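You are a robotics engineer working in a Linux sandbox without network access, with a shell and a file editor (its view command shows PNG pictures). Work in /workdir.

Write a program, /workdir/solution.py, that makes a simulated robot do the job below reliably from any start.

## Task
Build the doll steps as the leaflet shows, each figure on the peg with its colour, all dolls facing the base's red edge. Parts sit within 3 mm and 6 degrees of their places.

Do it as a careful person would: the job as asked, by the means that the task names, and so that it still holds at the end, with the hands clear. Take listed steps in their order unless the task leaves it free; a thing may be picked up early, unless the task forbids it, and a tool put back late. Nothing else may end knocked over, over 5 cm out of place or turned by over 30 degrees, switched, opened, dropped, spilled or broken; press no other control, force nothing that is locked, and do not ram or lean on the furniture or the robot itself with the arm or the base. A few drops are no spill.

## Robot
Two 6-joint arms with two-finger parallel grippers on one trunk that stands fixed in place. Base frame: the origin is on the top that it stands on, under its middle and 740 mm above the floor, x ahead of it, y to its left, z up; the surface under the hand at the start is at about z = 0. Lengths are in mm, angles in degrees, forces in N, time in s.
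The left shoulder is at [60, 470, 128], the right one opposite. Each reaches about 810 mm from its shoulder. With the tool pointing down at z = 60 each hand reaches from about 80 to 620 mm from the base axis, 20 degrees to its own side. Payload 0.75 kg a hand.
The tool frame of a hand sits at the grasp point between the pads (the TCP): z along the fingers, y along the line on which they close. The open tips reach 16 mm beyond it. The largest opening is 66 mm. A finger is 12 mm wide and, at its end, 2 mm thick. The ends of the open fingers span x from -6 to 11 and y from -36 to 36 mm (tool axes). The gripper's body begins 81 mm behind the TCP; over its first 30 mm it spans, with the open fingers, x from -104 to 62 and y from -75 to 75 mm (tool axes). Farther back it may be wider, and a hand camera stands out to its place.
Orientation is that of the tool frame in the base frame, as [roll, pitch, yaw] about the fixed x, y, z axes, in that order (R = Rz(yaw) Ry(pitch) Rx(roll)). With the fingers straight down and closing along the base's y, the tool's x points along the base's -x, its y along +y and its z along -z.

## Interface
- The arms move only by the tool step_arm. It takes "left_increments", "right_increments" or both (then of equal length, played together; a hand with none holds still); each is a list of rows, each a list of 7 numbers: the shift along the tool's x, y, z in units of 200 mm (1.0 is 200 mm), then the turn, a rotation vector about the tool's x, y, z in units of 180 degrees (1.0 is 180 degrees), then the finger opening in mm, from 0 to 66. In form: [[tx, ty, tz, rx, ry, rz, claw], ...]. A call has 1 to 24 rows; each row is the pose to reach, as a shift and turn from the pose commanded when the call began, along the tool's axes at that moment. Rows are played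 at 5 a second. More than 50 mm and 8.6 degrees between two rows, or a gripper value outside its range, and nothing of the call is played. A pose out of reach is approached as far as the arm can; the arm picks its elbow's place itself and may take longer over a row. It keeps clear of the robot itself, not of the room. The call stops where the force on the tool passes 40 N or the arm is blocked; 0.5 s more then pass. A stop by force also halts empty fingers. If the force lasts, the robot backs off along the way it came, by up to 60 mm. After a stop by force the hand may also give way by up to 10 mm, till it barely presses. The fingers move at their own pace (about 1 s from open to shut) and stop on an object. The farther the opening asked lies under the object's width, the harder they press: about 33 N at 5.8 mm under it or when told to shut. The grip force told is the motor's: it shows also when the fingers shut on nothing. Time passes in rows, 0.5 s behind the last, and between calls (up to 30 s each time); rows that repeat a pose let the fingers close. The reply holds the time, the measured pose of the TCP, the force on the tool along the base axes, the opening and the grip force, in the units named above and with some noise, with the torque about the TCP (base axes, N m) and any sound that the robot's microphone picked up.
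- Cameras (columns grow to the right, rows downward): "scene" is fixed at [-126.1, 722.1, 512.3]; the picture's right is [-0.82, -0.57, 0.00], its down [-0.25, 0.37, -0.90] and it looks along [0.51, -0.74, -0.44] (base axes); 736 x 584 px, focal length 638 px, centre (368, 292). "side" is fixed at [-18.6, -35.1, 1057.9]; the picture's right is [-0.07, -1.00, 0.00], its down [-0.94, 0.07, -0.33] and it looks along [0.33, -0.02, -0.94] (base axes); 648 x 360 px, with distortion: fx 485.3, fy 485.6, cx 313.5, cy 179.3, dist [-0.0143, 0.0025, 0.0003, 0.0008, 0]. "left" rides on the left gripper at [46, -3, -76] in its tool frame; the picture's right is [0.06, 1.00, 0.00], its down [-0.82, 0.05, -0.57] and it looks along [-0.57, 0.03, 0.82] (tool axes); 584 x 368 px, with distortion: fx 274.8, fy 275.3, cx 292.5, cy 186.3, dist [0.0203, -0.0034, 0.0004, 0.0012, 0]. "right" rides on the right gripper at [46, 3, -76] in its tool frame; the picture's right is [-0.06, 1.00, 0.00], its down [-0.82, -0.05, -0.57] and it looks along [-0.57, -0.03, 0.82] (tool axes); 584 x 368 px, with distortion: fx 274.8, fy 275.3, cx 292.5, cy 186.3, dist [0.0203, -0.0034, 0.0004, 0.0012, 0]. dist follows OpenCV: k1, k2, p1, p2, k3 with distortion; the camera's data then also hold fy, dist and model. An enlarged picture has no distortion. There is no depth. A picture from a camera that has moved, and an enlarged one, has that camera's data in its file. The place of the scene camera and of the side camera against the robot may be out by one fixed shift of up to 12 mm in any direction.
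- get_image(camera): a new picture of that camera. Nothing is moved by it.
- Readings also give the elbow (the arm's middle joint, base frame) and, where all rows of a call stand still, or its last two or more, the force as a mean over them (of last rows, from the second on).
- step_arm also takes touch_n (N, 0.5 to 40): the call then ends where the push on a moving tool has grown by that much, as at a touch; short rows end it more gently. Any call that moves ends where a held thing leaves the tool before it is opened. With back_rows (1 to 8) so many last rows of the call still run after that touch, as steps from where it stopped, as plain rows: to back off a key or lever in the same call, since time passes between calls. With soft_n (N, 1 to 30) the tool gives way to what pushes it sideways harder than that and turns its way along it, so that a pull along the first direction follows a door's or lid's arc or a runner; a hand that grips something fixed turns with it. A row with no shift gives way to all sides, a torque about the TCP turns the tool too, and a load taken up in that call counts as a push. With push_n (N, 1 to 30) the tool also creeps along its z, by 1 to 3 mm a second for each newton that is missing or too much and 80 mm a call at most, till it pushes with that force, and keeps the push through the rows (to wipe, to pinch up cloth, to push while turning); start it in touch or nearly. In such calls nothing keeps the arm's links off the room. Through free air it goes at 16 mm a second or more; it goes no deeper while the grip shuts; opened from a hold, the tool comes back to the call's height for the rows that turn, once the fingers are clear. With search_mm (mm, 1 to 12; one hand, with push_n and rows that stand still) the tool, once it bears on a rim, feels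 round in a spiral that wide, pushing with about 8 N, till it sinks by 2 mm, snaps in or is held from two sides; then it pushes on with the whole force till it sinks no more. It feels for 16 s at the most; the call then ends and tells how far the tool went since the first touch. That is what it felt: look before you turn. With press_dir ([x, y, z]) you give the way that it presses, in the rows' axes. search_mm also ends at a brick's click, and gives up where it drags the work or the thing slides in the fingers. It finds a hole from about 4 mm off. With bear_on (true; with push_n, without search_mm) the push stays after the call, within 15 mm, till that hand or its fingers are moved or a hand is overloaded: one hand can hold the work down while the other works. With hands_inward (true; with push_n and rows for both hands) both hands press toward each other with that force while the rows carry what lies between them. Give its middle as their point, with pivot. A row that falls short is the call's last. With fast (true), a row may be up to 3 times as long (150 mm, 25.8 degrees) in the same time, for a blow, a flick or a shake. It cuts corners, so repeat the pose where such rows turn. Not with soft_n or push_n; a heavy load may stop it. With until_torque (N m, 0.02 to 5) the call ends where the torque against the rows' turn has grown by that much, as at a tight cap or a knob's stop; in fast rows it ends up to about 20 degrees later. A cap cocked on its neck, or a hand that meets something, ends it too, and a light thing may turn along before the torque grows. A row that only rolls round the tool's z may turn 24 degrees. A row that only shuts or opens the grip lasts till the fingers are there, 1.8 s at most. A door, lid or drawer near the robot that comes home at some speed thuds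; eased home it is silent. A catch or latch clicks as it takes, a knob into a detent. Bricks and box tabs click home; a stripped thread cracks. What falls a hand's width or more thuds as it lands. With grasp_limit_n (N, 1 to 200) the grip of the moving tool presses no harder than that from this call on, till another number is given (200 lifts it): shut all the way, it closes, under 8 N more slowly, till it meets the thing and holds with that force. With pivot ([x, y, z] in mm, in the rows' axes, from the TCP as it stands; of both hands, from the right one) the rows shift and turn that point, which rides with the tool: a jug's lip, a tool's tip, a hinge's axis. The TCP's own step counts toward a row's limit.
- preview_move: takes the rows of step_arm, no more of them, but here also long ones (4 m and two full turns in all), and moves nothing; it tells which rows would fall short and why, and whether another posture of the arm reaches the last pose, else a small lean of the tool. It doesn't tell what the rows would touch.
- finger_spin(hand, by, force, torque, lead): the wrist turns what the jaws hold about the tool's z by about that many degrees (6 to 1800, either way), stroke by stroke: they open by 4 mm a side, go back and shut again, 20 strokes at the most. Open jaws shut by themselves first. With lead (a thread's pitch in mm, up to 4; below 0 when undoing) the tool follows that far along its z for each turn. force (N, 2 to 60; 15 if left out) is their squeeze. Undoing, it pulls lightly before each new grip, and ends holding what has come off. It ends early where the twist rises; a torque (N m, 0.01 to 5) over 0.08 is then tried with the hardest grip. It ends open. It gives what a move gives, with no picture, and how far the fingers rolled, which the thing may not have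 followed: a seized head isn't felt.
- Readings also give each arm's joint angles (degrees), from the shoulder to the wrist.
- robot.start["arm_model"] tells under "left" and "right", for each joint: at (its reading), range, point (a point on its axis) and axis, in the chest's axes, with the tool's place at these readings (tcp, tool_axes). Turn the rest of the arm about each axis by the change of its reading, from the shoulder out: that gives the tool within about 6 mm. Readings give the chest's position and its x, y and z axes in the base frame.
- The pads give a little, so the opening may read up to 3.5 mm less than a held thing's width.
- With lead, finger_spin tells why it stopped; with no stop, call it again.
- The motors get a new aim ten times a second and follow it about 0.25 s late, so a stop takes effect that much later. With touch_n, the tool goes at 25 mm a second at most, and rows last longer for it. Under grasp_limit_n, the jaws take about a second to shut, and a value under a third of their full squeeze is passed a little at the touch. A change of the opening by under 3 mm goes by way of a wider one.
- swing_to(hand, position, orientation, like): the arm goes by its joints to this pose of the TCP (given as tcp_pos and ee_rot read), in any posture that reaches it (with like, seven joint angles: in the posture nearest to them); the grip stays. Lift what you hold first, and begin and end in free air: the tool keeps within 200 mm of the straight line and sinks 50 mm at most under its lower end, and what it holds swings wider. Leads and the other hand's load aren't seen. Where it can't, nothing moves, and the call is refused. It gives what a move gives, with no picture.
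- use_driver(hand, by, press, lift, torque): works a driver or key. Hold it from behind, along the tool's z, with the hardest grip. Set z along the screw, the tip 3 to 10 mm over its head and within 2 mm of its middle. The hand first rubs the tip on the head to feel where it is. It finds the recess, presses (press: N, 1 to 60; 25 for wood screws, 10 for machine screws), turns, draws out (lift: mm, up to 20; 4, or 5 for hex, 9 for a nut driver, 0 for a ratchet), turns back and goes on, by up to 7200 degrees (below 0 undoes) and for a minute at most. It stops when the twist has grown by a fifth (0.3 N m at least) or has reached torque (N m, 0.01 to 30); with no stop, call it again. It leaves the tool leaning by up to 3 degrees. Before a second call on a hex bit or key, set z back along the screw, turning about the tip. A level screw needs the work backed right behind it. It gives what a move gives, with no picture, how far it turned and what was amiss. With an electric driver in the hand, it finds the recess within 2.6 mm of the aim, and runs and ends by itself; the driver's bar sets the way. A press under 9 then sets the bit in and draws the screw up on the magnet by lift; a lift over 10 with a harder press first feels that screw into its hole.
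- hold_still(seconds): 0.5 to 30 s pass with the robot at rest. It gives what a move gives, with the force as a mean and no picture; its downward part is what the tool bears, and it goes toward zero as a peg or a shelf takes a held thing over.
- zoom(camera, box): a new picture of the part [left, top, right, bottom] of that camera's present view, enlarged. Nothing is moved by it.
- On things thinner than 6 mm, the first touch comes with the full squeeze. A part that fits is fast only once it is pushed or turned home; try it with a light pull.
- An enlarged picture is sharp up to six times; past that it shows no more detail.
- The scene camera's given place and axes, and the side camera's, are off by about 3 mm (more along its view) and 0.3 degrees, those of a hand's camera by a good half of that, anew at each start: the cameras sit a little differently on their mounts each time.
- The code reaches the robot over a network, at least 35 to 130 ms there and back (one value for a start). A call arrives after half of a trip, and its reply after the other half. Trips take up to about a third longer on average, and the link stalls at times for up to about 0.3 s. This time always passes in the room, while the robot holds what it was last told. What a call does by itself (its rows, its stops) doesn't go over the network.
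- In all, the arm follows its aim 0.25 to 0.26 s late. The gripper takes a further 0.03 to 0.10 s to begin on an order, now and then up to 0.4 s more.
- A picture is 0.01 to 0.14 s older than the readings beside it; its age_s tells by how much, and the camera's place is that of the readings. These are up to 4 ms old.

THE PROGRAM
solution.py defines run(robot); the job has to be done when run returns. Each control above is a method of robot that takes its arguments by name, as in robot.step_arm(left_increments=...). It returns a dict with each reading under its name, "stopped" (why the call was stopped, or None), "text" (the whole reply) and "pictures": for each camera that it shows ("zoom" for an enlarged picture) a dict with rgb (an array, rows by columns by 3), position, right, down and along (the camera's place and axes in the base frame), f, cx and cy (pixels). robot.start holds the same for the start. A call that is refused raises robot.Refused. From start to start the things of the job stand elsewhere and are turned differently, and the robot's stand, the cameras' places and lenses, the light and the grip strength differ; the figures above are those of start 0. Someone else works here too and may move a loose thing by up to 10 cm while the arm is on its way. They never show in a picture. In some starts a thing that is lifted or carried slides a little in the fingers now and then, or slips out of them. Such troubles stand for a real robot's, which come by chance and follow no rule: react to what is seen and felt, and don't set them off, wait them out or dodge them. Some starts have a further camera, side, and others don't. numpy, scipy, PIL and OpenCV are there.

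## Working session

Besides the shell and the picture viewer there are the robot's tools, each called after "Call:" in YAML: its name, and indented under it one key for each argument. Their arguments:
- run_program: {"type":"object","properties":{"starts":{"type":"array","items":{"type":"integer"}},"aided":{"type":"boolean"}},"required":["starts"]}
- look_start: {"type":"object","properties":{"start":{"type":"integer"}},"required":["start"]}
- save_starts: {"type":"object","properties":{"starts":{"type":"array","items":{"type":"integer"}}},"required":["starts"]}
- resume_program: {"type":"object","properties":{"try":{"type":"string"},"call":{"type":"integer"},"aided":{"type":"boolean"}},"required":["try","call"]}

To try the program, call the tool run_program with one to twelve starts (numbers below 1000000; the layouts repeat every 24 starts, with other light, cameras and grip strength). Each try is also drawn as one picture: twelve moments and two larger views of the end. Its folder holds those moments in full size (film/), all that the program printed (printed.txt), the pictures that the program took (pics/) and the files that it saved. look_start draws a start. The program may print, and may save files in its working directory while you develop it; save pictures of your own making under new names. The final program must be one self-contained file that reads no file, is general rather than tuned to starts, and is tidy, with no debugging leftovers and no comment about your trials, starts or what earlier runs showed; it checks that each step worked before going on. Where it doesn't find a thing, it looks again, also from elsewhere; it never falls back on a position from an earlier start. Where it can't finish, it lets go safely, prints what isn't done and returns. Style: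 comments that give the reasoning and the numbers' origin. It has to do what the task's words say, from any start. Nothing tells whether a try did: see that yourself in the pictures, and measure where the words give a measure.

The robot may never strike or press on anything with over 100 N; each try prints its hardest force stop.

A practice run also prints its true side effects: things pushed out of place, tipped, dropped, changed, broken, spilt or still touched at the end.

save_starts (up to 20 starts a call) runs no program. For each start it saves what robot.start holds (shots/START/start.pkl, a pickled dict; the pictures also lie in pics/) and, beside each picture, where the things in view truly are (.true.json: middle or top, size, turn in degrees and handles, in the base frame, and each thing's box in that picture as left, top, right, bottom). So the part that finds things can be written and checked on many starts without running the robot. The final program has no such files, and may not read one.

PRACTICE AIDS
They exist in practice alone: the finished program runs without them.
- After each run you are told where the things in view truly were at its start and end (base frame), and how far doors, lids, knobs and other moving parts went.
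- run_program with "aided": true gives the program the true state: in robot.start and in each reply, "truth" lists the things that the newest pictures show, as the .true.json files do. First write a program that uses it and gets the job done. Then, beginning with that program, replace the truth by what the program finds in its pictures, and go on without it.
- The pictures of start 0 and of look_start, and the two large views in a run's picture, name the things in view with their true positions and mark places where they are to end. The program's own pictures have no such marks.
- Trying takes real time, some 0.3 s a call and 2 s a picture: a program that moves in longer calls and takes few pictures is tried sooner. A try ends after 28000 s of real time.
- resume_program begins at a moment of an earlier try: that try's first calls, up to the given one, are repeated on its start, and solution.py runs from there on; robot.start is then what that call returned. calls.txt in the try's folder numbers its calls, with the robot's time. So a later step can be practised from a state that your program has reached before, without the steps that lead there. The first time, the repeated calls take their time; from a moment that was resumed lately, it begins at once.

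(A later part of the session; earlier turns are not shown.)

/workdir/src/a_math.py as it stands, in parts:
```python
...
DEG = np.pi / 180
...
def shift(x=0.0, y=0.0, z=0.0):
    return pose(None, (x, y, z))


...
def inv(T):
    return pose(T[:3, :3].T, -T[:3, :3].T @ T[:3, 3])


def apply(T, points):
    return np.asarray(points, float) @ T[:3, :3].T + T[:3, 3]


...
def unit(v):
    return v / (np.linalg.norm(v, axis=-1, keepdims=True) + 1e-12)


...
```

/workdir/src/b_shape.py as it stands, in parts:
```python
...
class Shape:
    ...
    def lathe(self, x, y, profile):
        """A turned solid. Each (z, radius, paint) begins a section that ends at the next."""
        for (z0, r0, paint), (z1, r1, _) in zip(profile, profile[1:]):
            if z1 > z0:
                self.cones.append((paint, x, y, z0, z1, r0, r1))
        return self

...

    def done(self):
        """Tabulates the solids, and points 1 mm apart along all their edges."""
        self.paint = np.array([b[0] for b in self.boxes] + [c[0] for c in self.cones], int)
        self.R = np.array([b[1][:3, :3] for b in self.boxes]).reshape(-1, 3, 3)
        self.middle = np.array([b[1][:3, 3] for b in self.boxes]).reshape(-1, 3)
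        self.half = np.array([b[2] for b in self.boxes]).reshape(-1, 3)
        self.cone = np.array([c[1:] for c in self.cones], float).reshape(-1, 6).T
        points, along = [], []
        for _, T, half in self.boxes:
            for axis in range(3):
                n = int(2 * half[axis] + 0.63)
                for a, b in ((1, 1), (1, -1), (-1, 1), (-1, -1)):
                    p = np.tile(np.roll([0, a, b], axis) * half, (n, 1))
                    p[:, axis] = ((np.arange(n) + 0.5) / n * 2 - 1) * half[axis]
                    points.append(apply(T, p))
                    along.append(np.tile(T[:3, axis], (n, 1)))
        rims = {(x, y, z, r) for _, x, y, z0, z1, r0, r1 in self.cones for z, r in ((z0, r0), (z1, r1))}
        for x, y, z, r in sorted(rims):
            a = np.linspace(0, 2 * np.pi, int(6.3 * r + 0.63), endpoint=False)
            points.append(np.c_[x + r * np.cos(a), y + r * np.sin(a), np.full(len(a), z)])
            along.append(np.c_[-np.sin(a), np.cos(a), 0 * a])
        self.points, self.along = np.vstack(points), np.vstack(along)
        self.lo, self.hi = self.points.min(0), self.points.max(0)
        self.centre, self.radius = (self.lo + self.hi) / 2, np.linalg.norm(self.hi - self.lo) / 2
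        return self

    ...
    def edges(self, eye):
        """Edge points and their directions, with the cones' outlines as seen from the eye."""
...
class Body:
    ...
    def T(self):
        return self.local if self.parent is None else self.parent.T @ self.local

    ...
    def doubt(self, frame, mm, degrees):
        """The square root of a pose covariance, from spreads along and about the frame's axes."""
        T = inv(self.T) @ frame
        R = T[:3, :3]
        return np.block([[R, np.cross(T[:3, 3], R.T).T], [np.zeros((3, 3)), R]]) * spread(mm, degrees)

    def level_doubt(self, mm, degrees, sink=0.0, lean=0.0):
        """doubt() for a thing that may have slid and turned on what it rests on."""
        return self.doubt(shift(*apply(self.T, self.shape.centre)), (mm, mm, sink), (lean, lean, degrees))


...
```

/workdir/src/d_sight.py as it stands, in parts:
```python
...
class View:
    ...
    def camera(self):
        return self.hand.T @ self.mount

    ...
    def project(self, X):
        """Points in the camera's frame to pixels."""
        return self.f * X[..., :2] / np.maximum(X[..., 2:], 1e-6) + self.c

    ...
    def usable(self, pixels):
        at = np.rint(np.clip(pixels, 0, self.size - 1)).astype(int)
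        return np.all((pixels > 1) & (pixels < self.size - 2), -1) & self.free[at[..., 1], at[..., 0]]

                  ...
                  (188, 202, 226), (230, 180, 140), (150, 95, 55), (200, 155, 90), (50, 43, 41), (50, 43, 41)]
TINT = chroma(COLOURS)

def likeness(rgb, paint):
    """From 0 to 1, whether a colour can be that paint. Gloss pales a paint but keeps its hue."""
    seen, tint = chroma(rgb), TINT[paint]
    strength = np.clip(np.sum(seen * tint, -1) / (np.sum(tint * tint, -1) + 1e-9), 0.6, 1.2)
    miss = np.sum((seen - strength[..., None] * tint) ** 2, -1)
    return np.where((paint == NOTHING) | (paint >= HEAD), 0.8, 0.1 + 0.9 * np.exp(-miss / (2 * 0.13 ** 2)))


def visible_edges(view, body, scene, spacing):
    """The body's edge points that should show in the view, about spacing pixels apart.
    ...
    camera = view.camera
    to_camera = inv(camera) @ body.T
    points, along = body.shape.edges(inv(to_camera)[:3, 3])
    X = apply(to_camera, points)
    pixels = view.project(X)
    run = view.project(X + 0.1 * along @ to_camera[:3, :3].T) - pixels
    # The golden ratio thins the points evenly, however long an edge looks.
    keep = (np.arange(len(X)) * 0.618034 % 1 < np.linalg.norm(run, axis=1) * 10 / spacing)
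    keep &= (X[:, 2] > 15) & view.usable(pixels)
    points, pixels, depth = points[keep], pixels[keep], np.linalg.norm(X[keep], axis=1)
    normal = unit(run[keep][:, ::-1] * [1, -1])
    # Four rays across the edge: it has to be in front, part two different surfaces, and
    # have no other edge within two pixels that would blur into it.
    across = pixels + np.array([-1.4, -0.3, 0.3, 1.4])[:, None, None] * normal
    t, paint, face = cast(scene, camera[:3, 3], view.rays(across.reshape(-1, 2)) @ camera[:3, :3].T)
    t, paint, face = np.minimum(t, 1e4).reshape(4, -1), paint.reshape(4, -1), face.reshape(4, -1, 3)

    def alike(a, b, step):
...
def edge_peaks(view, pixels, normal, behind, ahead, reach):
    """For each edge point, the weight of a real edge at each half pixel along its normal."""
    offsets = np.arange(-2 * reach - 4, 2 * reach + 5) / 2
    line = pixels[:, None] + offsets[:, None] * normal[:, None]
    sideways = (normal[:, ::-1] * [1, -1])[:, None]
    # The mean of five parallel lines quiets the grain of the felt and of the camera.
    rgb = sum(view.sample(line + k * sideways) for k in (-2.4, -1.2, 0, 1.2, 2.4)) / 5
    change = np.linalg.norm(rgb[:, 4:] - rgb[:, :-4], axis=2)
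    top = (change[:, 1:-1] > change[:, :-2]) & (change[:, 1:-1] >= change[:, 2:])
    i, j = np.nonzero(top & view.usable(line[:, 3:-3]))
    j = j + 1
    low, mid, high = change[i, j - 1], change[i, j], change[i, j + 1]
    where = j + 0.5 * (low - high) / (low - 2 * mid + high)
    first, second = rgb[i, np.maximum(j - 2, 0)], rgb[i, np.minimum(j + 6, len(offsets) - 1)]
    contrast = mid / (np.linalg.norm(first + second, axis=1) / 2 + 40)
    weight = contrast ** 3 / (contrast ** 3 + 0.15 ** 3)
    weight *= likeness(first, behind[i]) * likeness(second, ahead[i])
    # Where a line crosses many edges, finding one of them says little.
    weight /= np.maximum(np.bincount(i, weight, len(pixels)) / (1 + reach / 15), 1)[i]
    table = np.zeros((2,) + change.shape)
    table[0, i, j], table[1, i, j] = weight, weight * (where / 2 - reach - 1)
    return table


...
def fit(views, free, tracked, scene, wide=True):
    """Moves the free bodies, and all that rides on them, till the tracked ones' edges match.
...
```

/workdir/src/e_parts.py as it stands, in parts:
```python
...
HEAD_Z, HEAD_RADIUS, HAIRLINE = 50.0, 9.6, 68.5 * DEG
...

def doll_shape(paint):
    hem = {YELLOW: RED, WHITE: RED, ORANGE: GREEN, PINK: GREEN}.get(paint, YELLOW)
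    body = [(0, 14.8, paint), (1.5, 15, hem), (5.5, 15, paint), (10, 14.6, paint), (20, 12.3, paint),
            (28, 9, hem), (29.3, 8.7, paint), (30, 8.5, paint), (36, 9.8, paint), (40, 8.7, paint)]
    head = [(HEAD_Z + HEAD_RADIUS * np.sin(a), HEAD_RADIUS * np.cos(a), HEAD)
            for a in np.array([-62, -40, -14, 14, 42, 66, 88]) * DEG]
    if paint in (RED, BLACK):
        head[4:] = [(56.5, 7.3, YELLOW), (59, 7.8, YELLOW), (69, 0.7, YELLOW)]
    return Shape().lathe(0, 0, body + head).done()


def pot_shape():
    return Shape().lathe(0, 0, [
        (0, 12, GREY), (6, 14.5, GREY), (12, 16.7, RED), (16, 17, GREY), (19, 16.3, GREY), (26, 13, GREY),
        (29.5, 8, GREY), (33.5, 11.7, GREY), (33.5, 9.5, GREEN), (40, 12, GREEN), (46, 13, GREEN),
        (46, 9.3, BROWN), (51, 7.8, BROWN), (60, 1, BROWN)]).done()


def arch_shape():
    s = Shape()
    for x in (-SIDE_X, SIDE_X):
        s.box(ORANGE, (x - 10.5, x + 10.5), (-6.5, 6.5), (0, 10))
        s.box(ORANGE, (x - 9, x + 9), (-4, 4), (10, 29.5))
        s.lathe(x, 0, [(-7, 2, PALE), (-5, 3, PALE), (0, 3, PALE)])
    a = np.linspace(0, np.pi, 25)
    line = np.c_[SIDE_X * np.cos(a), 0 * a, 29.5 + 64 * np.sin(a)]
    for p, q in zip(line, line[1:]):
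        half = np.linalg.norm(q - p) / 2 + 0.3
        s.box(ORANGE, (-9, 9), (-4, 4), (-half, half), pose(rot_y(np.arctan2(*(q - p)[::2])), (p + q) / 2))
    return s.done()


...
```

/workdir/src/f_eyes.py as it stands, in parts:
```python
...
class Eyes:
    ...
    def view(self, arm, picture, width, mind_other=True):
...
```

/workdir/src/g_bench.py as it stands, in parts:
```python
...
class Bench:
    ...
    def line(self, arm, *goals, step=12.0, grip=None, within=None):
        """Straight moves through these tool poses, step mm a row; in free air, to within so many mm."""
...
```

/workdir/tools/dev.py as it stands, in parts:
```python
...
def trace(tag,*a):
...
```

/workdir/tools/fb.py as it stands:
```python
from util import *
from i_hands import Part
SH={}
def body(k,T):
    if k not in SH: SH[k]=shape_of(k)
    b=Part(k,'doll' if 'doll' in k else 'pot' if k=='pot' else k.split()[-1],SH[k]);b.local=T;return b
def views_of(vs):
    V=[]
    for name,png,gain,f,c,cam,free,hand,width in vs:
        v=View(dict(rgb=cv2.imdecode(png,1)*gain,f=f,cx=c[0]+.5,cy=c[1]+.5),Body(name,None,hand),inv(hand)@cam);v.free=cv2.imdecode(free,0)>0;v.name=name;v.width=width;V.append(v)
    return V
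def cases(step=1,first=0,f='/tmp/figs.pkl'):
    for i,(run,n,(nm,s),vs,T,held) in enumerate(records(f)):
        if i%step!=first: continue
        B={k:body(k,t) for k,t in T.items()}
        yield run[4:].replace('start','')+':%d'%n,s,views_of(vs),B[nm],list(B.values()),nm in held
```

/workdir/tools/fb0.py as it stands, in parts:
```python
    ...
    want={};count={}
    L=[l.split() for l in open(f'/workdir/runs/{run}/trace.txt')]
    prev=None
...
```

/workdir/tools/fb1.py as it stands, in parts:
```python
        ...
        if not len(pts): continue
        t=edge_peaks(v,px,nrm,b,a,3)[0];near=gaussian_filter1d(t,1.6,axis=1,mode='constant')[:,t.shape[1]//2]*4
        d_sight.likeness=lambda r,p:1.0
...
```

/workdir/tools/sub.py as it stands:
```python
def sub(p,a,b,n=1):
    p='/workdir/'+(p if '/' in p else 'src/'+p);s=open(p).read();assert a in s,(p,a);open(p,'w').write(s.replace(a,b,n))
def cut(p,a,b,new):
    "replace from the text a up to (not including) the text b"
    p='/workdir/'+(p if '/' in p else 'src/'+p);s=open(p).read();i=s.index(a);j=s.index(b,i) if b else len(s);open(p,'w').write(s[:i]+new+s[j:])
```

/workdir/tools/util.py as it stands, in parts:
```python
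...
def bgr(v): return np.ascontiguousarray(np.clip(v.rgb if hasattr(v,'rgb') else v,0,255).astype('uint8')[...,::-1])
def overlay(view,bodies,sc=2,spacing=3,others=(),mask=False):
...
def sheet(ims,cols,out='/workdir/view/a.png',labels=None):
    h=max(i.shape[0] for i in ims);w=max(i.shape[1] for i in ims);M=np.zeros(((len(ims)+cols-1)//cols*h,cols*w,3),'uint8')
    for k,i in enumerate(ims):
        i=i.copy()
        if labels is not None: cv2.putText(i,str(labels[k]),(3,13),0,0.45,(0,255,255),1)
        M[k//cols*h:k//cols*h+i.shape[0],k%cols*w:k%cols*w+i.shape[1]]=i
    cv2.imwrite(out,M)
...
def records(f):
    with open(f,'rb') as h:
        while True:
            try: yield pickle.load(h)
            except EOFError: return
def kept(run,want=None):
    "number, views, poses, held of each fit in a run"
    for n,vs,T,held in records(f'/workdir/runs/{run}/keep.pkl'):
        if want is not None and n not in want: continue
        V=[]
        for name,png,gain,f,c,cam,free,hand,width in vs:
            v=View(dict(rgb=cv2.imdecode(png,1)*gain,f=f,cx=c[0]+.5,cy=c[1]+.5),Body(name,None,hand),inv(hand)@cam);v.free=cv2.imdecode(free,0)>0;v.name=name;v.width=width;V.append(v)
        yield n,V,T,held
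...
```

View /workdir/view/a.png

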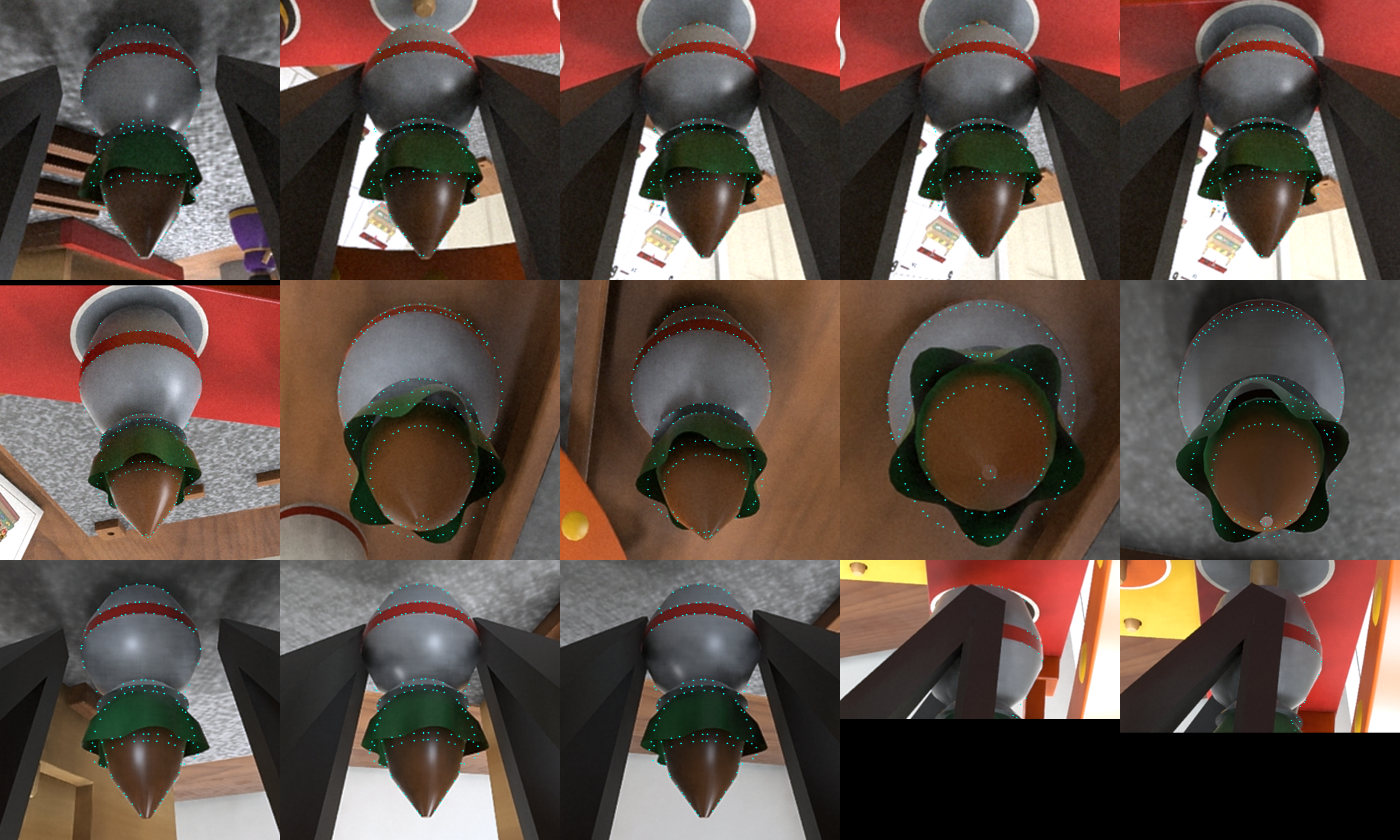

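```bash
cd /workdir/tools; python3 - <<'EOF'
from fb import *
ims=[];lab=[]
for tag,s,V,p,scene,held in cases(3):
    if p.name=='pot': continue
    for v in V:
        px=v.project(apply(inv(v.camera)@p.T,p.shape.points));lo,hi=px.min(0),px.max(0);m=(lo+hi)/2;h=max(hi-lo)*.55
        look=unit(p.T[:3,3]+[0,0,25]-v.camera[:3,3])[2]
        if h<110 or look<-.62 or h>260: continue
        I=overlay(v,[p],2,8,[b for b in scene if b is not p]);k=350/(4*h)
        ims.append(cv2.warpAffine(I,np.array([[k,0,115-k*2*m[0]],[0,k,175-k*2*m[1]]]),(230,350),flags=cv2.INTER_AREA));lab.append(tag+' '+s)
k=max(1,len(ims)//12);print(len(lab))
sheet(ims[::k][:12],6,labels=lab[::k])
EOF
```

```text
34
```

View /workdir/view/a.png

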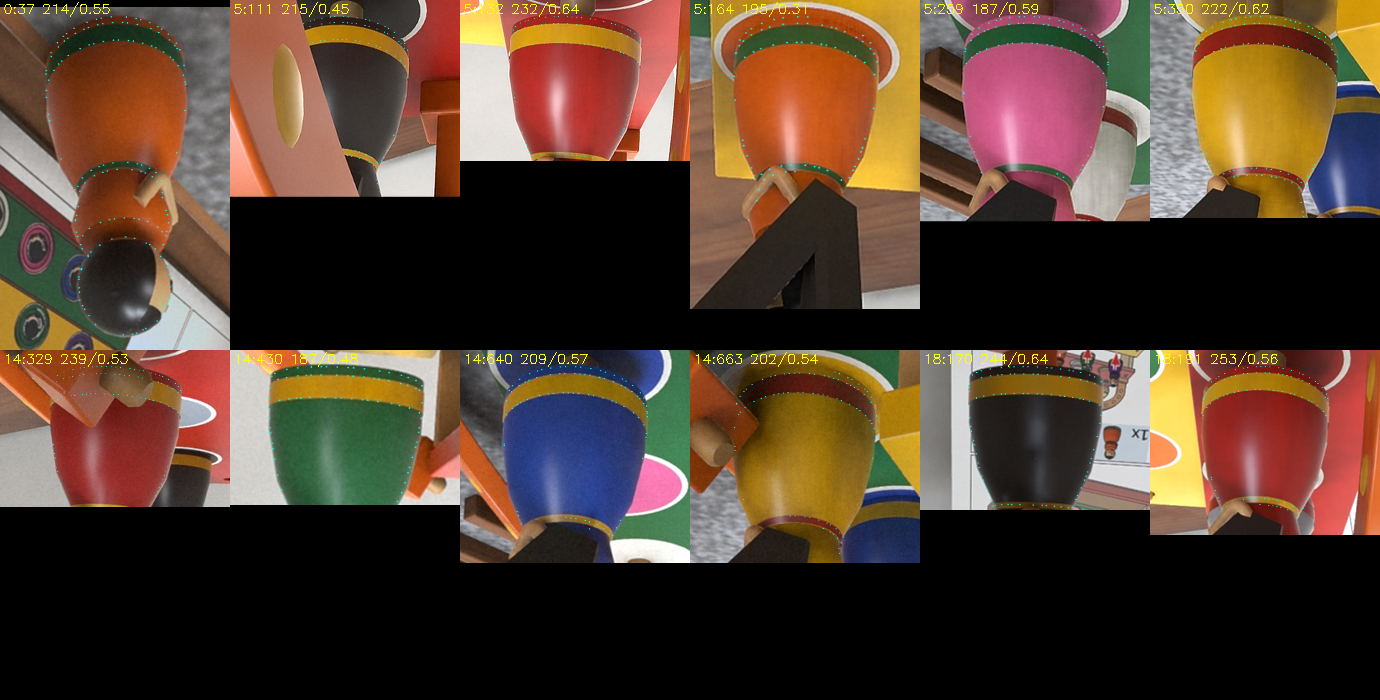

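```bash
cd /workdir/tools; cat > fb3.py <<'EOF'
from fb import *
import collections,d_sight
d_sight.likeness=lambda r,p:1.0
S=collections.defaultdict(list)
for tag,s,V,p,scene,held in cases(1):
    for v in V:
        scale=v.f/np.linalg.norm(p.middle-v.camera[:3,3])
        if scale<2.8: continue
        pts,px,nrm,b,a=visible_edges(v,p,scene,4)
        if not len(pts): continue
        R=int(1.2*scale)+1;t=edge_peaks(v,px,nrm,b,a,R);j=t[0].argmax(1);i=np.arange(len(j));w=t[0][i,j];off=t[1][i,j]/(w+1e-9)
        M=inv(v.camera)@p.T
        dr=np.sum((v.project(apply(M,pts+.1*unit(pts*[1,1,0])))-px)*nrm,1)*10;dz=np.sum((v.project(apply(M,pts+[0,0,.1]))-px)*nrm,1)*10
        rims=np.unique(np.r_[p.shape.cone[2],p.shape.cone[3]])
        k=p.kind+('K' if p.name[:3] in('red','bla') else '')
        for q,o,ww,r,z in zip(pts,off,w,dr,dz):
            if ww<.3: continue
            if abs(rims-q[2]).min()<1e-6: S[k if q[2]>50 else p.kind,'rim',round(q[2],1)].append((o/scale,r/scale,z/scale))
            elif abs(r)>.5*scale: S[k if q[2]>50 else p.kind,'sil',int(q[2]/2)*2+1].append((o/r,np.hypot(*q[:2])))
for k in sorted(S):
    A=np.array(S[k])
    if len(A)<25: continue
    if k[1]=='sil': print(k,len(A),'r %.2f'%np.median(A[:,1]),np.percentile(A[:,0],[25,50,75]))
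    else:
        x=np.zeros(2)
        for _ in range(10):
            w=1/(1+((A[:,0]-A[:,1:]@x)/.15)**2);x=np.linalg.lstsq(np.vstack([A[:,1:]*w[:,None]**.5,np.eye(2)*.5]),np.r_[A[:,0]*w**.5,0,0],rcond=None)[0]
        print(k,len(A),'dr,dz',x,'in %.2f'%w.mean())
EOF
python3 fb3.py
```

```text
('doll', 'rim', np.float64(0.0)) 5810 dr,dz [-1.02 -0.85] in 0.33
('doll', 'rim', np.float64(1.5)) 7348 dr,dz [-0.08  0.01] in 0.59
('doll', 'rim', np.float64(5.5)) 9560 dr,dz [-0.06  0.05] in 0.64
('doll', 'rim', np.float64(10.0)) 1281 dr,dz [ 0.29 -0.49] in 0.48
('doll', 'rim', np.float64(20.0)) 906 dr,dz [ 0.64 -0.28] in 0.49
('doll', 'rim', np.float64(28.0)) 4507 dr,dz [ 0.12 -0.27] in 0.39
('doll', 'rim', np.float64(29.3)) 3598 dr,dz [-0.09 -0.65] in 0.20
('doll', 'rim', np.float64(36.0)) 1204 dr,dz [ 0.47 -0.82] in 0.35
('doll', 'rim', np.float64(40.0)) 2845 dr,dz [0.21 0.18] in 0.54
('doll', 'rim', np.float64(41.5)) 75 dr,dz [-0.25 -0.06] in 0.49
('doll', 'rim', np.float64(43.8)) 1469 dr,dz [-0.33 -0.18] in 0.65
('doll', 'rim', np.float64(47.7)) 1494 dr,dz [ 0.04 -0.06] in 0.47
('doll', 'rim', np.float64(52.3)) 1158 dr,dz [ 0.11 -0.36] in 0.40
('doll', 'rim', np.float64(56.4)) 1059 dr,dz [ 0.3  -0.26] in 0.41
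('doll', 'rim', np.float64(58.8)) 324 dr,dz [ 0.23 -0.16] in 0.60
('doll', 'sil', 1) 344 r 14.95 [-0.7  -0.    0.12]
('doll', 'sil', 3) 54 r 15.00 [-0.02  0.05  0.17]
('doll', 'sil', 5) 286 r 15.00 [-0.09  0.03  0.18]
('doll', 'sil', 7) 59 r 14.80 [0.01 0.09 0.18]
('doll', 'sil', 9) 298 r 14.64 [0.2  0.3  0.43]
('doll', 'sil', 11) 59 r 14.48 [0.21 0.28 0.36]
('doll', 'sil', 13) 105 r 13.79 [0.26 0.37 0.51]
('doll', 'sil', 15) 227 r 13.34 [0.35 0.45 0.58]
('doll', 'sil', 17) 246 r 12.88 [0.42 0.52 0.68]
('doll', 'sil', 19) 435 r 12.42 [0.41 0.56 0.69]
('doll', 'sil', 21) 274 r 11.75 [0.26 0.41 0.57]
('doll', 'sil', 23) 349 r 11.02 [0.15 0.3  0.48]
('doll', 'sil', 25) 523 r 10.28 [-0.04  0.11  0.3 ]
('doll', 'sil', 27) 172 r 9.55 [-0.17 -0.01  0.2 ]
('doll', 'sil', 29) 45 r 8.85 [-0.15  0.07  0.36]
('doll', 'sil', 31) 80 r 8.82 [0.11 0.38 0.51]
('doll', 'sil', 33) 83 r 9.04 [0.12 0.37 0.57]
('doll', 'sil', 35) 155 r 9.69 [0.49 0.62 0.73]
('doll', 'sil', 37) 64 r 9.39 [0.35 0.46 0.6 ]
('doll', 'sil', 39) 126 r 8.84 [0.24 0.33 0.43]
('doll', 'sil', 43) 44 r 7.00 [0.01 0.28 0.48]
('doll', 'sil', 45) 67 r 7.60 [-0.01  0.28  0.46]
('doll', 'sil', 47) 109 r 9.07 [0.1  0.23 0.41]
('doll', 'sil', 49) 68 r 9.31 [0.12 0.24 0.43]
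('doll', 'sil', 51) 136 r 9.31 [0.01 0.25 0.41]
('doll', 'sil', 53) 56 r 8.66 [0.08 0.17 0.3 ]
('doll', 'sil', 55) 115 r 7.79 [-0.14  0.18  0.28]
('doll', 'sil', 57) 177 r 7.35 [0.04 0.17 0.36]
('doll', 'sil', 59) 43 r 4.31 [0.06 0.14 0.29]
('dollK', 'rim', np.float64(52.3)) 170 dr,dz [ 0.2  -0.32] in 0.48
('dollK', 'rim', np.float64(56.5)) 949 dr,dz [ 0.03 -0.36] in 0.66
('dollK', 'rim', np.float64(59.0)) 1133 dr,dz [0.09 0.14] in 0.66
('dollK', 'rim', np.float64(69.0)) 202 dr,dz [0.2  0.11] in 0.36
('dollK', 'sil', 51) 50 r 9.31 [0.23 0.36 0.45]
('dollK', 'sil', 55) 35 r 8.31 [-0.56  0.21  0.37]
('dollK', 'sil', 59) 167 r 7.50 [-0.02  0.07  0.17]
('dollK', 'sil', 61) 181 r 6.32 [-0.04  0.09  0.33]
('dollK', 'sil', 63) 178 r 5.14 [0.09 0.28 0.47]
('dollK', 'sil', 65) 137 r 3.95 [0.11 0.31 0.63]
('dollK', 'sil', 67) 289 r 2.18 [0.16 0.31 0.53]
('dollK', 'sil', 69) 64 r 1.00 [0.11 0.19 0.41]
('pot', 'rim', np.float64(0.0)) 258 dr,dz [0.06 0.07] in 0.57
('pot', 'rim', np.float64(6.0)) 61 dr,dz [ 0.14 -0.05] in 0.40
('pot', 'rim', np.float64(12.0)) 687 dr,dz [-0.02  0.02] in 0.57
('pot', 'rim', np.float64(16.0)) 913 dr,dz [0.08 0.17] in 0.58
('pot', 'rim', np.float64(19.0)) 87 dr,dz [ 0.19 -0.36] in 0.54
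('pot', 'rim', np.float64(26.0)) 100 dr,dz [-0.08 -0.59] in 0.38
('pot', 'rim', np.float64(29.5)) 174 dr,dz [0.09 1.18] in 0.34
('pot', 'rim', np.float64(33.5)) 980 dr,dz [0.21 0.01] in 0.49
('pot', 'rim', np.float64(40.0)) 80 dr,dz [ 0.2  -0.33] in 0.17
('pot', 'rim', np.float64(46.0)) 1314 dr,dz [ 0.34 -0.16] in 0.18
('pot', 'rim', np.float64(51.0)) 135 dr,dz [ 0.24 -0.19] in 0.35
('pot', 'rim', np.float64(60.0)) 66 dr,dz [0.17 0.45] in 0.34
('pot', 'sil', 19) 27 r 16.42 [0.09 0.14 0.27]
('pot', 'sil', 25) 39 r 13.21 [-0.57 -0.48 -0.23]
('pot', 'sil', 33) 69 r 11.39 [0.16 0.26 0.51]
('pot', 'sil', 35) 50 r 10.04 [0.55 0.77 0.87]
('pot', 'sil', 45) 40 r 12.92 [-0.88 -0.04  0.72]
('pot', 'sil', 47) 62 r 8.85 [0.08 0.33 0.44]
('pot', 'sil', 49) 53 r 8.25 [0.02 0.07 0.26]
('pot', 'sil', 51) 61 r 7.95 [0.03 0.08 0.19]
('pot', 'sil', 53) 85 r 6.25 [-0.08  0.08  0.13]
('pot', 'sil', 55) 70 r 4.40 [-0.04  0.11  0.16]
('pot', 'sil', 57) 106 r 3.16 [0.01 0.11 0.16]
('pot', 'sil', 59) 73 r 1.31 [0.03 0.12 0.27]
```

```bash
cd /workdir/tools; cat > fb4.py <<'EOF'
from fb import *
rng=np.random.default_rng(1);P=[];N=[];E=[];bad=[];badn=[]
def go(V,p,scene,held,wide):
    d=p.doubt(p.T@shift(0,0,50),(1.5,1.5,1),(1.5,1.5,0)) if held else p.level_doubt(2.5,0)
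    r=fit(V,{p:d*(3 if wide else 1)},[p],scene)
    if wide: r=fit(V,{p:d},[p],scene)
    return r
for tag,s,V,p,scene,held in cases(2,int(sys.argv[1])):
    T0=p.T;r=go(V,p,scene,held,False);T1=p.T
    p.local=shift(*rng.normal(0,1.5,2),0)@T1;r=go(V,p,scene,held,False)
    e=np.linalg.norm((p.T-T1)[:3,3]);P.append((r.support[p],r.seen[p],e,np.linalg.norm((T0-T1)[:3,3])))
    if r.support[p]<.45 or r.seen[p]<20 or e>1: bad.append('%s %s %d/%.2f e%.1f'%(tag,p.name[:6],r.seen[p],r.support[p],e))
    if not held:
        for k in range(5):
            a=rng.uniform(0,7);p.local=shift(50*np.cos(a),50*np.sin(a),0)@T1
            if sum(len(visible_edges(v,p,scene,6)[0]) for v in V)>25: break
        else: continue
        r=go(V,p,[b for b in scene],held,True)
        if np.linalg.norm((p.T-T1)[:3,3])>10 and r.seen[p]>=15:
            N.append(r.support[p])
            if N[-1]>.33: badn.append('%s %s %d/%.2f'%(tag,p.name[:6],r.seen[p],r.support[p]))
P=np.array(P);print('pos',len(P),np.percentile(P[:,0],[0,1,3,10,50]),'seen',np.percentile(P[:,1],[0,1,3,10,50]),'err',np.percentile(P[:,2],[50,90,97,100]))
print('neg',len(N),np.percentile(N,[50,90,97,99,100]));print(' | '.join(bad[:22]));print('NEG',' | '.join(badn[:12]))
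EOF
cat p2.sh; export OMP_NUM_THREADS=1; time (python3 fb4.py 0 > /tmp/o0 & python3 fb4.py 1 > /tmp/o1; wait); head -2 /tmp/o0 /tmp/o1
python3 - <<'EOF'
from sub import *
cut('e_parts.py','def doll_shape','def arch_shape','''def doll_shape(paint):
    hem = {YELLOW: RED, WHITE: RED, ORANGE: GREEN, PINK: GREEN}.get(paint, YELLOW)
    body = [(0, 14.6, paint), (1.5, 15, hem), (5.5, 15, paint), (10, 14.9, paint), (15, 13.9, paint),
            (20, 12.7, paint), (28, 9, paint), (30, 8.7, paint), (35, 10.3, paint), (40, 9, paint)]
    head = [(HEAD_Z + 9.8 * np.sin(a), 9.8 * np.cos(a), HEAD) for a in np.array([-62, -40, -14, 14, 42, 66, 88]) * DEG]
    if paint in (RED, BLACK):
        head[4:] = [(56.3, 7.4, YELLOW), (59, 7.9, YELLOW), (69, 0.9, YELLOW)]
    # The arms, which the model lacks, hide the outline from the waist to the shoulders.
    return Shape().lathe(0, 0, body + head).done(vague=(25, 41))


def pot_shape():
    # The collar of leaves is lobed, so its outline says nothing.
    return Shape().lathe(0, 0, [
        (0, 12, GREY), (6, 14.6, GREY), (12, 16.7, RED), (16.1, 17, GREY), (19, 16.4, GREY), (26, 12.4, GREY),
        (29.5, 8, GREY), (33.5, 11.7, GREY), (33.5, 9.5, GREEN), (40, 12, GREEN), (46, 13, GREEN),
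        (46, 9.4, BROWN), (51, 7.9, BROWN), (60, 1.1, BROWN)]).done(vague=(27, 49))


''')
sub('b_shape.py','''    def done(self):
        """Tabulates the solids, and points 1 mm apart along all their edges."""
''','''    def done(self, vague=(0, 0)):
        """Tabulates the solids, and points 1 mm apart along all their edges.

        Between the vague heights, the real edges are not like the model's.
        """
        self.vague = vague
''')
sub('d_sight.py',"    keep &= (X[:, 2] > 15) & view.usable(pixels)\n","    low, high = body.shape.vague\n    keep &= (X[:, 2] > 15) & view.usable(pixels) & ((points[:, 2] <= low) | (points[:, 2] >= high))\n")
EOF
(python3 fb4.py 0 > /tmp/o0 & python3 fb4.py 1 > /tmp/o1; wait); cat /tmp/o0 /tmp/o1
```

```text
#!/bin/bash
# run a script on the recorded starts, two at a time
cd /workdir/tools; export OMP_NUM_THREADS=1; (python3 $1 24 26 29 31 > /tmp/a.txt 2>&1 &  python3 $1 32 37 38 45 > /tmp/b.txt 2>&1; wait); cat /tmp/a.txt /tmp/b.txt
==> /tmp/o0 <==
pos 275 [0.22 0.25 0.28 0.37 0.6 ] seen [ 40.    40.74  62.76  73.   126.  ] err [0.02 0.12 0.35 0.92]
neg 168 [0.03 0.12 0.19 0.3  0.39]

==> /tmp/o1 <==
pos 274 [0.03 0.22 0.25 0.34 0.6 ] seen [ 39.    42.73  66.19  73.3  142.  ] err [0.02 0.14 0.4  0.9 ]
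neg 167 [0.03 0.1  0.16 0.18 0.19]
pos 275 [0.32 0.37 0.44 0.55 0.74] seen [28.   28.74 33.22 47.4  75.  ] err [0.02 0.21 0.42 0.91]
neg 163 [0.05 0.15 0.21 0.25 0.35]
5:213 green  122/0.43 e0.0 | 5:225 green  123/0.40 e0.0 | 14:165 pink d 48/0.38 e0.2 | 14:415 green  160/0.32 e0.0 | 14:431 green  150/0.37 e0.0 | 14:439 green  114/0.37 e0.0 | 18:207 orange 173/0.40 e0.0 | 18:227 green  103/0.45 e0.0 | 18:243 green  97/0.44 e0.0 | 18:298 pink d 112/0.43 e0.0
NEG 5:487 white  48/0.35
pos 274 [0.04 0.36 0.39 0.51 0.75] seen [32. 33. 45. 49. 87.] err [0.02 0.23 0.47 2.34]
neg 166 [0.03 0.16 0.24 0.3  0.37]
5:149 orange 129/0.40 e0.1 | 5:262 pink d 107/0.37 e0.0 | 5:268 pink d 120/0.39 e0.0 | 5:454 green  32/0.47 e1.0 | 5:466 green  118/0.40 e0.0 | 14:28 purple 118/0.38 e0.0 | 14:38 purple 102/0.44 e0.0 | 14:40 purple 64/0.42 e0.0 | 14:48 purple 65/0.45 e0.0 | 14:54 purple 132/0.37 e0.0 | 14:60 purple 102/0.39 e0.0 | 14:72 purple 131/0.44 e0.0 | 14:76 purple 65/0.40 e0.0 | 14:82 purple 130/0.33 e0.0 | 14:168 pink d 94/0.37 e0.3 | 14:298 pot 53/0.43 e0.0 | 14:1077 red do 70/0.04 e2.3 | 18:56 pot 113/0.33 e0.0 | 18:206 orange 176/0.40 e0.1
NEG 5:123 red do 61/0.34 | 14:649 yellow 41/0.37
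real	0m34.715s
user	1m8.093s
sys	0m0.316s
```

```bash
cd /workdir/tools; export OMP_NUM_THREADS=1; cp ../src/d_sight.py /tmp/d_sight0.py
python3 - <<'EOF'
from sub import *
cut('d_sight.py','    first, second = rgb[i, np.maximum(j - 2, 0)]','    # Where a line crosses','''
    def beside(steps):
        return rgb[i, np.clip(j + 2 + steps, 0, len(offsets) - 1)]

    contrast = mid / (np.linalg.norm(beside(-4) + beside(4), axis=1) / 2 + 40)
    weight = contrast ** 3 / (contrast ** 3 + 0.15 ** 3)
    # At its very outline a glossy thing mirrors the room, so its paint may show only farther in.
    for sign, paint in ((-1, behind[i]), (1, ahead[i])):
        weight *= np.maximum(likeness(beside(4 * sign), paint), 0.8 * likeness(beside(12 * sign), paint))
''')
sub('d_sight.py','offsets = np.arange(-2 * reach - 4, 2 * reach + 5) / 2','offsets = np.arange(-2 * reach - 12, 2 * reach + 13) / 2')
sub('d_sight.py','change = np.linalg.norm(rgb[:, 4:] - rgb[:, :-4], axis=2)','change = np.linalg.norm(rgb[:, 12:-8] - rgb[:, 8:-12], axis=2)')
sub('d_sight.py','view.usable(line[:, 3:-3])','view.usable(line[:, 11:-11])')
sub('d_sight.py','np.clip(j + 2 + steps,','np.clip(j + 10 + steps,')
EOF
(python3 fb4.py 0 > /tmp/o0 & python3 fb4.py 1 > /tmp/o1; wait); cat /tmp/o0 /tmp/o1
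```

```text
pos 275 [0.39 0.43 0.48 0.61 0.79] seen [28.   28.74 33.22 47.4  75.  ] err [0.02 0.21 0.44 0.93]
neg 163 [0.05 0.17 0.22 0.25 0.34]
5:213 green  121/0.43 e0.0 | 5:225 green  123/0.41 e0.0 | 14:165 pink d 49/0.45 e0.2 | 14:415 green  162/0.39 e0.1 | 18:207 orange 172/0.42 e0.0
NEG 5:487 white  50/0.34
pos 274 [0.1  0.38 0.43 0.57 0.79] seen [32.  33.  45.  49.  87.5] err [0.02 0.23 0.43 1.75]
neg 166 [0.04 0.17 0.24 0.31 0.37]
5:262 pink d 107/0.41 e0.0 | 5:268 pink d 120/0.41 e0.0 | 5:466 green  118/0.43 e0.0 | 14:28 purple 119/0.39 e0.0 | 14:38 purple 102/0.43 e0.0 | 14:54 purple 132/0.40 e0.0 | 14:82 purple 130/0.37 e0.0 | 14:1077 red do 68/0.10 e1.7 | 18:56 pot 113/0.33 e0.0 | 18:206 orange 176/0.44 e0.1
NEG 14:649 yellow 41/0.37
```

```bash
cd /workdir/tools; cat > fb5.py <<'EOF'
from fb import *
want=sys.argv[1:];ims=[];lab=[]
for tag,s,V,p,scene,held in cases(1):
    if tag not in want: continue
    fit(V,{p:p.level_doubt(2.5,0)},[p],scene)
    for v in V:
        pts,px,nrm,b,a=visible_edges(v,p,scene,6)
        if not len(pts): continue
        t=edge_peaks(v,px,nrm,b,a,3)[0];near=gaussian_filter1d(t,1.6,axis=1,mode='constant')[:,t.shape[1]//2]*4
        I=cv2.resize(bgr(v),None,fx=2,fy=2,interpolation=cv2.INTER_CUBIC)
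        for u,n in zip(px,near): cv2.circle(I,tuple(np.rint(u*2+.5).astype(int)),2,(255,255,0) if n>.15 else (255,255,255),-1)
        lo,hi=px.min(0),px.max(0);m=(lo+hi)/2;h=max(hi-lo)*.58;k=440/(4*h)
        ims.append(cv2.warpAffine(I,np.array([[k,0,170-k*2*m[0]],[0,k,220-k*2*m[1]]]),(340,440),flags=cv2.INTER_AREA));lab.append(tag)
sheet(ims,4,labels=lab)
EOF
python3 fb5.py 5:213 5:262 14:28 14:54 14:1077 18:56 18:206 5:225
```

```text
(no output)
```

View /workdir/view/a.png

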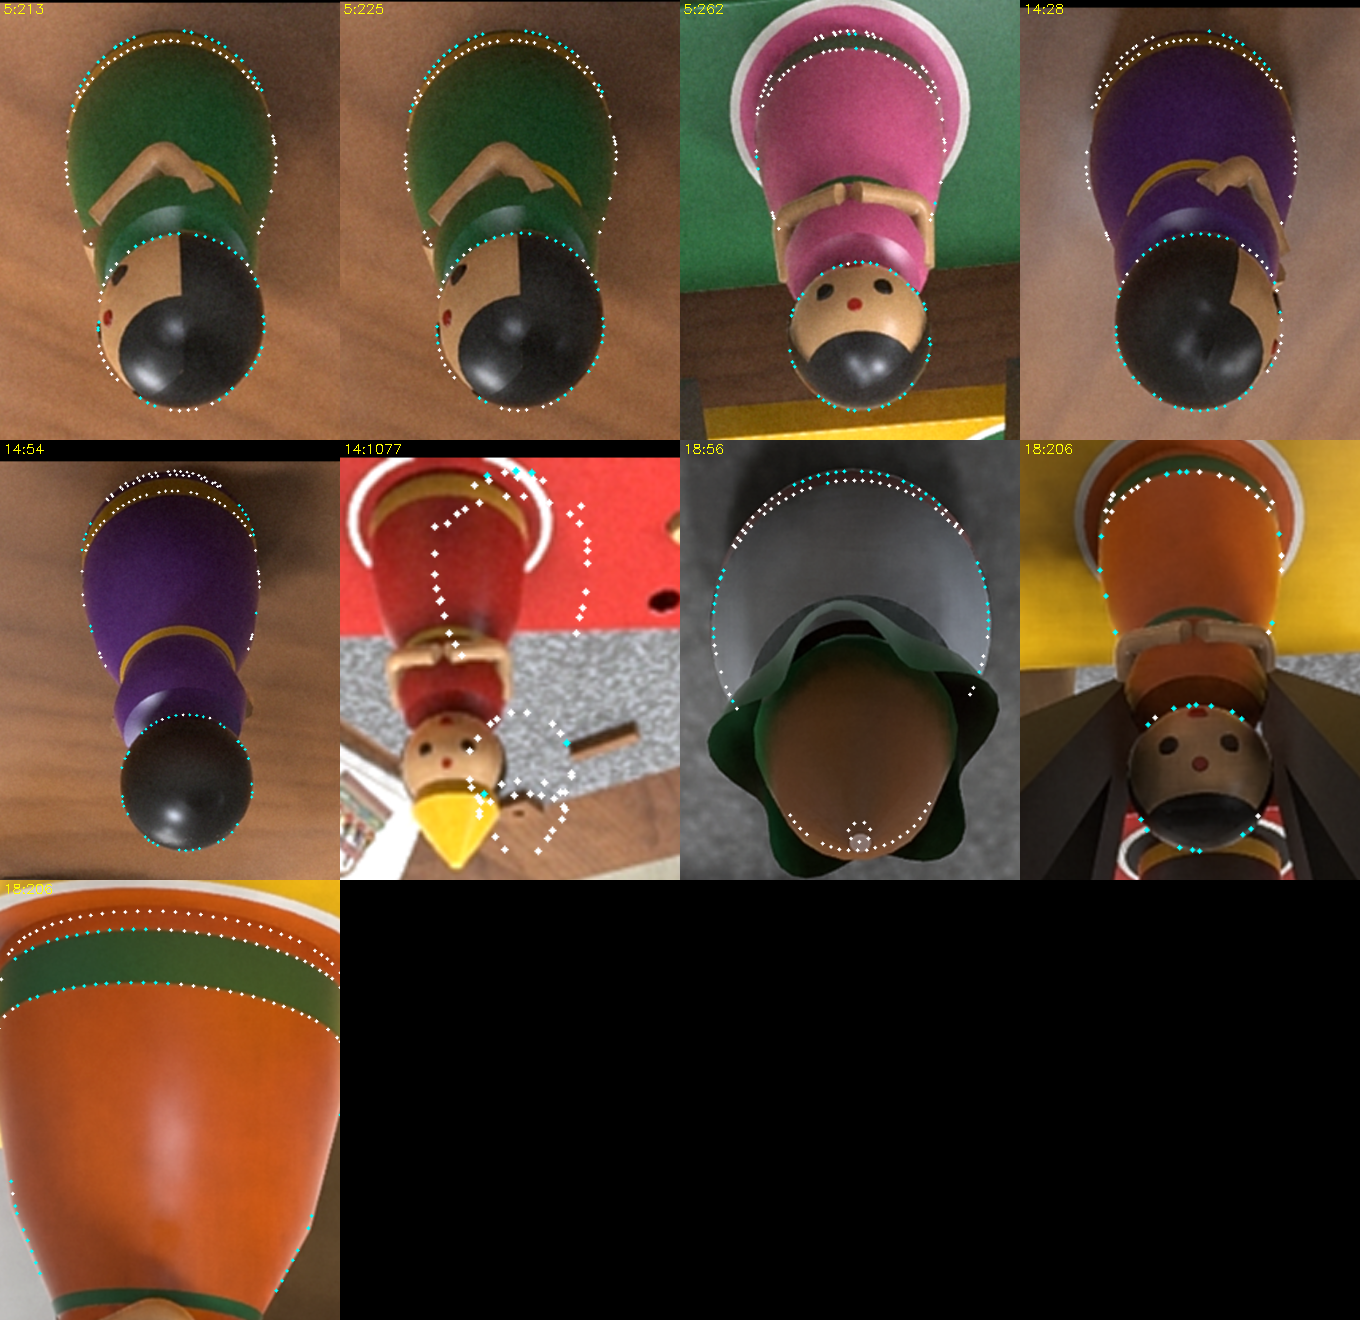

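```bash
cd /workdir/tools; export OMP_NUM_THREADS=1; python3 - <<'EOF'
from sub import *
sub('d_sight.py','0.1 + 0.9 * np.exp(-miss / (2 * 0.13 ** 2))','FL + (1-FL) * np.exp(-miss / (2 * SG ** 2))')
sub('d_sight.py','TINT = chroma','import os;FL=float(os.environ["FL"]);SG=float(os.environ["SG"])\nTINT = chroma')
EOF
for v in "0.1 0.2" "0.25 0.13" "0.25 0.2" "0.4 0.2"; do set -- $v; export FL=$1 SG=$2; echo == $v; (python3 fb4.py 0 > /tmp/o0 & python3 fb4.py 1 > /tmp/o1; wait); head -qn2 /tmp/o0 /tmp/o1; done
```

```text
== 0.1 0.2
pos 275 [0.38 0.44 0.54 0.7  0.85] seen [28.   28.74 33.22 47.4  75.  ] err [0.02 0.21 0.47 1.09]
neg 163 [0.07 0.21 0.28 0.33 0.8 ]
pos 274 [0.13 0.44 0.51 0.67 0.84] seen [33. 33. 45. 49. 87.] err [0.02 0.25 0.46 2.23]
neg 166 [0.06 0.19 0.35 0.46 0.57]
== 0.25 0.13
pos 275 [0.41 0.51 0.6  0.73 0.86] seen [28.   28.74 33.22 47.4  75.  ] err [0.02 0.21 0.46 0.93]
neg 162 [0.07 0.22 0.28 0.45 0.71]
pos 274 [0.1  0.42 0.5  0.72 0.86] seen [32.   33.   44.19 49.   87.  ] err [0.02 0.24 0.51 1.68]
neg 166 [0.06 0.18 0.29 0.37 0.38]
== 0.25 0.2
pos 275 [0.53 0.58 0.65 0.77 0.89] seen [28.   28.74 33.22 47.   75.  ] err [0.02 0.2  0.47 1.09]
neg 163 [0.08 0.23 0.33 0.53 0.84]
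pos 274 [0.16 0.53 0.6  0.76 0.89] seen [32.   33.   44.19 49.   87.  ] err [0.02 0.22 0.46 2.35]
neg 166 [0.09 0.23 0.41 0.5  0.86]
== 0.4 0.2
pos 275 [0.58 0.61 0.67 0.78 0.9 ] seen [28.   28.74 33.22 47.   75.  ] err [0.02 0.19 0.45 0.82]
neg 163 [0.12 0.29 0.42 0.64 0.96]
pos 274 [0.21 0.59 0.69 0.77 0.9 ] seen [32.   33.   44.19 49.   86.5 ] err [0.02 0.24 0.46 1.42]
neg 166 [0.1  0.27 0.45 0.5  0.5 ]
```

```bash
cd /workdir/tools; export OMP_NUM_THREADS=1; cat > lb0.py <<'EOF'
"collects the fits that precede or follow a grasp of a large part"
from util import *
out=open('/tmp/large.pkl','wb')
for run in sys.argv[1:]:
    want={};cur=None;last=None
    for l in open(f'/workdir/runs/{run}/trace.txt'):
        w=l.split()
        if len(w)<3: continue
        if w[1]=='take': cur=' '.join(w[2:4]) if w[3] in('side','tread') else 'arch' if w[2]=='arch' else None
        if w[1]=='stroke': cur='base'
        if w[1] in('check','TROUBLE','base'): cur=None
        if w[1]=='fit' and cur:
            f=[x for x in w[5:] if x.startswith(cur.replace(' ','_')+':')]
            if f and (w[0],cur)!=last and not('start14' in run and int(w[0])>1300): want[int(w[2][1:])]=(cur,f[0].split(':')[1])
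            last=(w[0],cur)
    for n,vs,T,held in records(f'/workdir/runs/{run}/keep.pkl'):
        if n in want: pickle.dump((run,n,want[n],vs,T,held),out)
    print(run,len(want))
EOF
python3 lb0.py 015_start0 015_start5 015_start14 015_start18
cat > lb1.py <<'EOF'
from fb import *
rng=np.random.default_rng(1);P=[];N=[];bad=[];badn=[]
for tag,s,V,p,scene,held in cases(2,int(sys.argv[1]),'/tmp/large.pkl'):
    T0=p.T;r=fit(V,{p:p.level_doubt(1.5,.7)},[p],scene);T1=p.T
    P.append(r.support[p])
    if r.support[p]<.7 or r.seen[p]<20: bad.append('%s %s %d/%.2f'%(tag,p.name[:6],r.seen[p],r.support[p]))
    if not held and len(V)==1:
      for _ in range(2):
        a=rng.uniform(0,7);p.local=shift(55*np.cos(a),55*np.sin(a),0)@T1
        fit(V,{p:3*p.level_doubt(1.5,.7)},[p],scene);r=fit(V,{p:p.level_doubt(1.5,.7)},[p],scene)
        if np.linalg.norm((p.T-T1)[:3,3])>10 and r.seen[p]>=20:
            N.append(r.support[p])
            if N[-1]>.5: badn.append('%s %s %d/%.2f'%(tag,p.name[:6],r.seen[p],r.support[p]))
print('pos',len(P),np.percentile(P,[0,3,10,50]),'neg',len(N),np.percentile(N,[50,90,97,100]));print(' | '.join(bad[:22]));print('NEG',' | '.join(badn[:12]))
EOF
for v in "0.1 0.13" "0.25 0.2"; do set -- $v; export FL=$1 SG=$2; echo == $v; (python3 lb1.py 0 > /tmp/o0 & python3 lb1.py 1 > /tmp/o1; wait); cat /tmp/o0 /tmp/o1; done
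```

```text
== 0.1 0.13
== 0.25 0.2Traceback (most recent call last):
  File "/workdir/tools/lb0.py", line 2, in <module>
    from util import *
  File "/workdir/tools/util.py", line 2, in <module>
    from f_find import *
  File "/workdir/src/f_find.py", line 1, in <module>
    from f_eyes import *
  File "/workdir/src/f_eyes.py", line 1, in <module>
    from e_parts import *
  File "/workdir/src/e_parts.py", line 1, in <module>
    from d_sight import *
  File "/workdir/src/d_sight.py", line 52, in <module>
    import os;FL=float(os.environ["FL"]);SG=float(os.environ["SG"])
                       ~~~~~~~~~~^^^^^^
  File "<frozen os>", line 717, in __getitem__
KeyError: 'FL'
Traceback (most recent call last):
  File "/workdir/tools/lb1.py", line 3, in <module>
    for tag,s,V,p,scene,held in cases(2,int(sys.argv[1]),'/tmp/large.pkl'):
                                ~~~~~^^^^^^^^^^^^^^^^^^^^^^^^^^^^^^^^^^^^^
  File "/workdir/tools/fb.py", line 13, in cases
    for i,(run,n,(nm,s),vs,T,held) in enumerate(records(f)):
                                      ~~~~~~~~~^^^^^^^^^^^^
  File "/workdir/tools/util.py", line 46, in records
    with open(f,'rb') as h:
         ~~~~^^^^^^^^
FileNotFoundError: [Errno 2] No such file or directory: '/tmp/large.pkl'
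Traceback (most recent call last):
  File "/workdir/tools/lb1.py", line 3, in <module>
    for tag,s,V,p,scene,held in cases(2,int(sys.argv[1]),'/tmp/large.pkl'):
                                ~~~~~^^^^^^^^^^^^^^^^^^^^^^^^^^^^^^^^^^^^^
  File "/workdir/tools/fb.py", line 13, in cases
    for i,(run,n,(nm,s),vs,T,held) in enumerate(records(f)):
                                      ~~~~~~~~~^^^^^^^^^^^^
  File "/workdir/tools/util.py", line 46, in records
    with open(f,'rb') as h:
         ~~~~^^^^^^^^
FileNotFoundError: [Errno 2] No such file or directory: '/tmp/large.pkl'
Traceback (most recent call last):
  File "/workdir/tools/lb1.py", line 3, in <module>
    for tag,s,V,p,scene,held in cases(2,int(sys.argv[1]),'/tmp/large.pkl'):
                                ~~~~~^^^^^^^^^^^^^^^^^^^^^^^^^^^^^^^^^^^^^
  File "/workdir/tools/fb.py", line 13, in cases
    for i,(run,n,(nm,s),vs,T,held) in enumerate(records(f)):
                                      ~~~~~~~~~^^^^^^^^^^^^
  File "/workdir/tools/util.py", line 46, in records
    with open(f,'rb') as h:
         ~~~~^^^^^^^^
FileNotFoundError: [Errno 2] No such file or directory: '/tmp/large.pkl'
Traceback (most recent call last):
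  File "/workdir/tools/lb1.py", line 3, in <module>
    for tag,s,V,p,scene,held in cases(2,int(sys.argv[1]),'/tmp/large.pkl'):
                                ~~~~~^^^^^^^^^^^^^^^^^^^^^^^^^^^^^^^^^^^^^
  File "/workdir/tools/fb.py", line 13, in cases
    for i,(run,n,(nm,s),vs,T,held) in enumerate(records(f)):
                                      ~~~~~~~~~^^^^^^^^^^^^
  File "/workdir/tools/util.py", line 46, in records
    with open(f,'rb') as h:
         ~~~~^^^^^^^^
FileNotFoundError: [Errno 2] No such file or directory: '/tmp/large.pkl'
```

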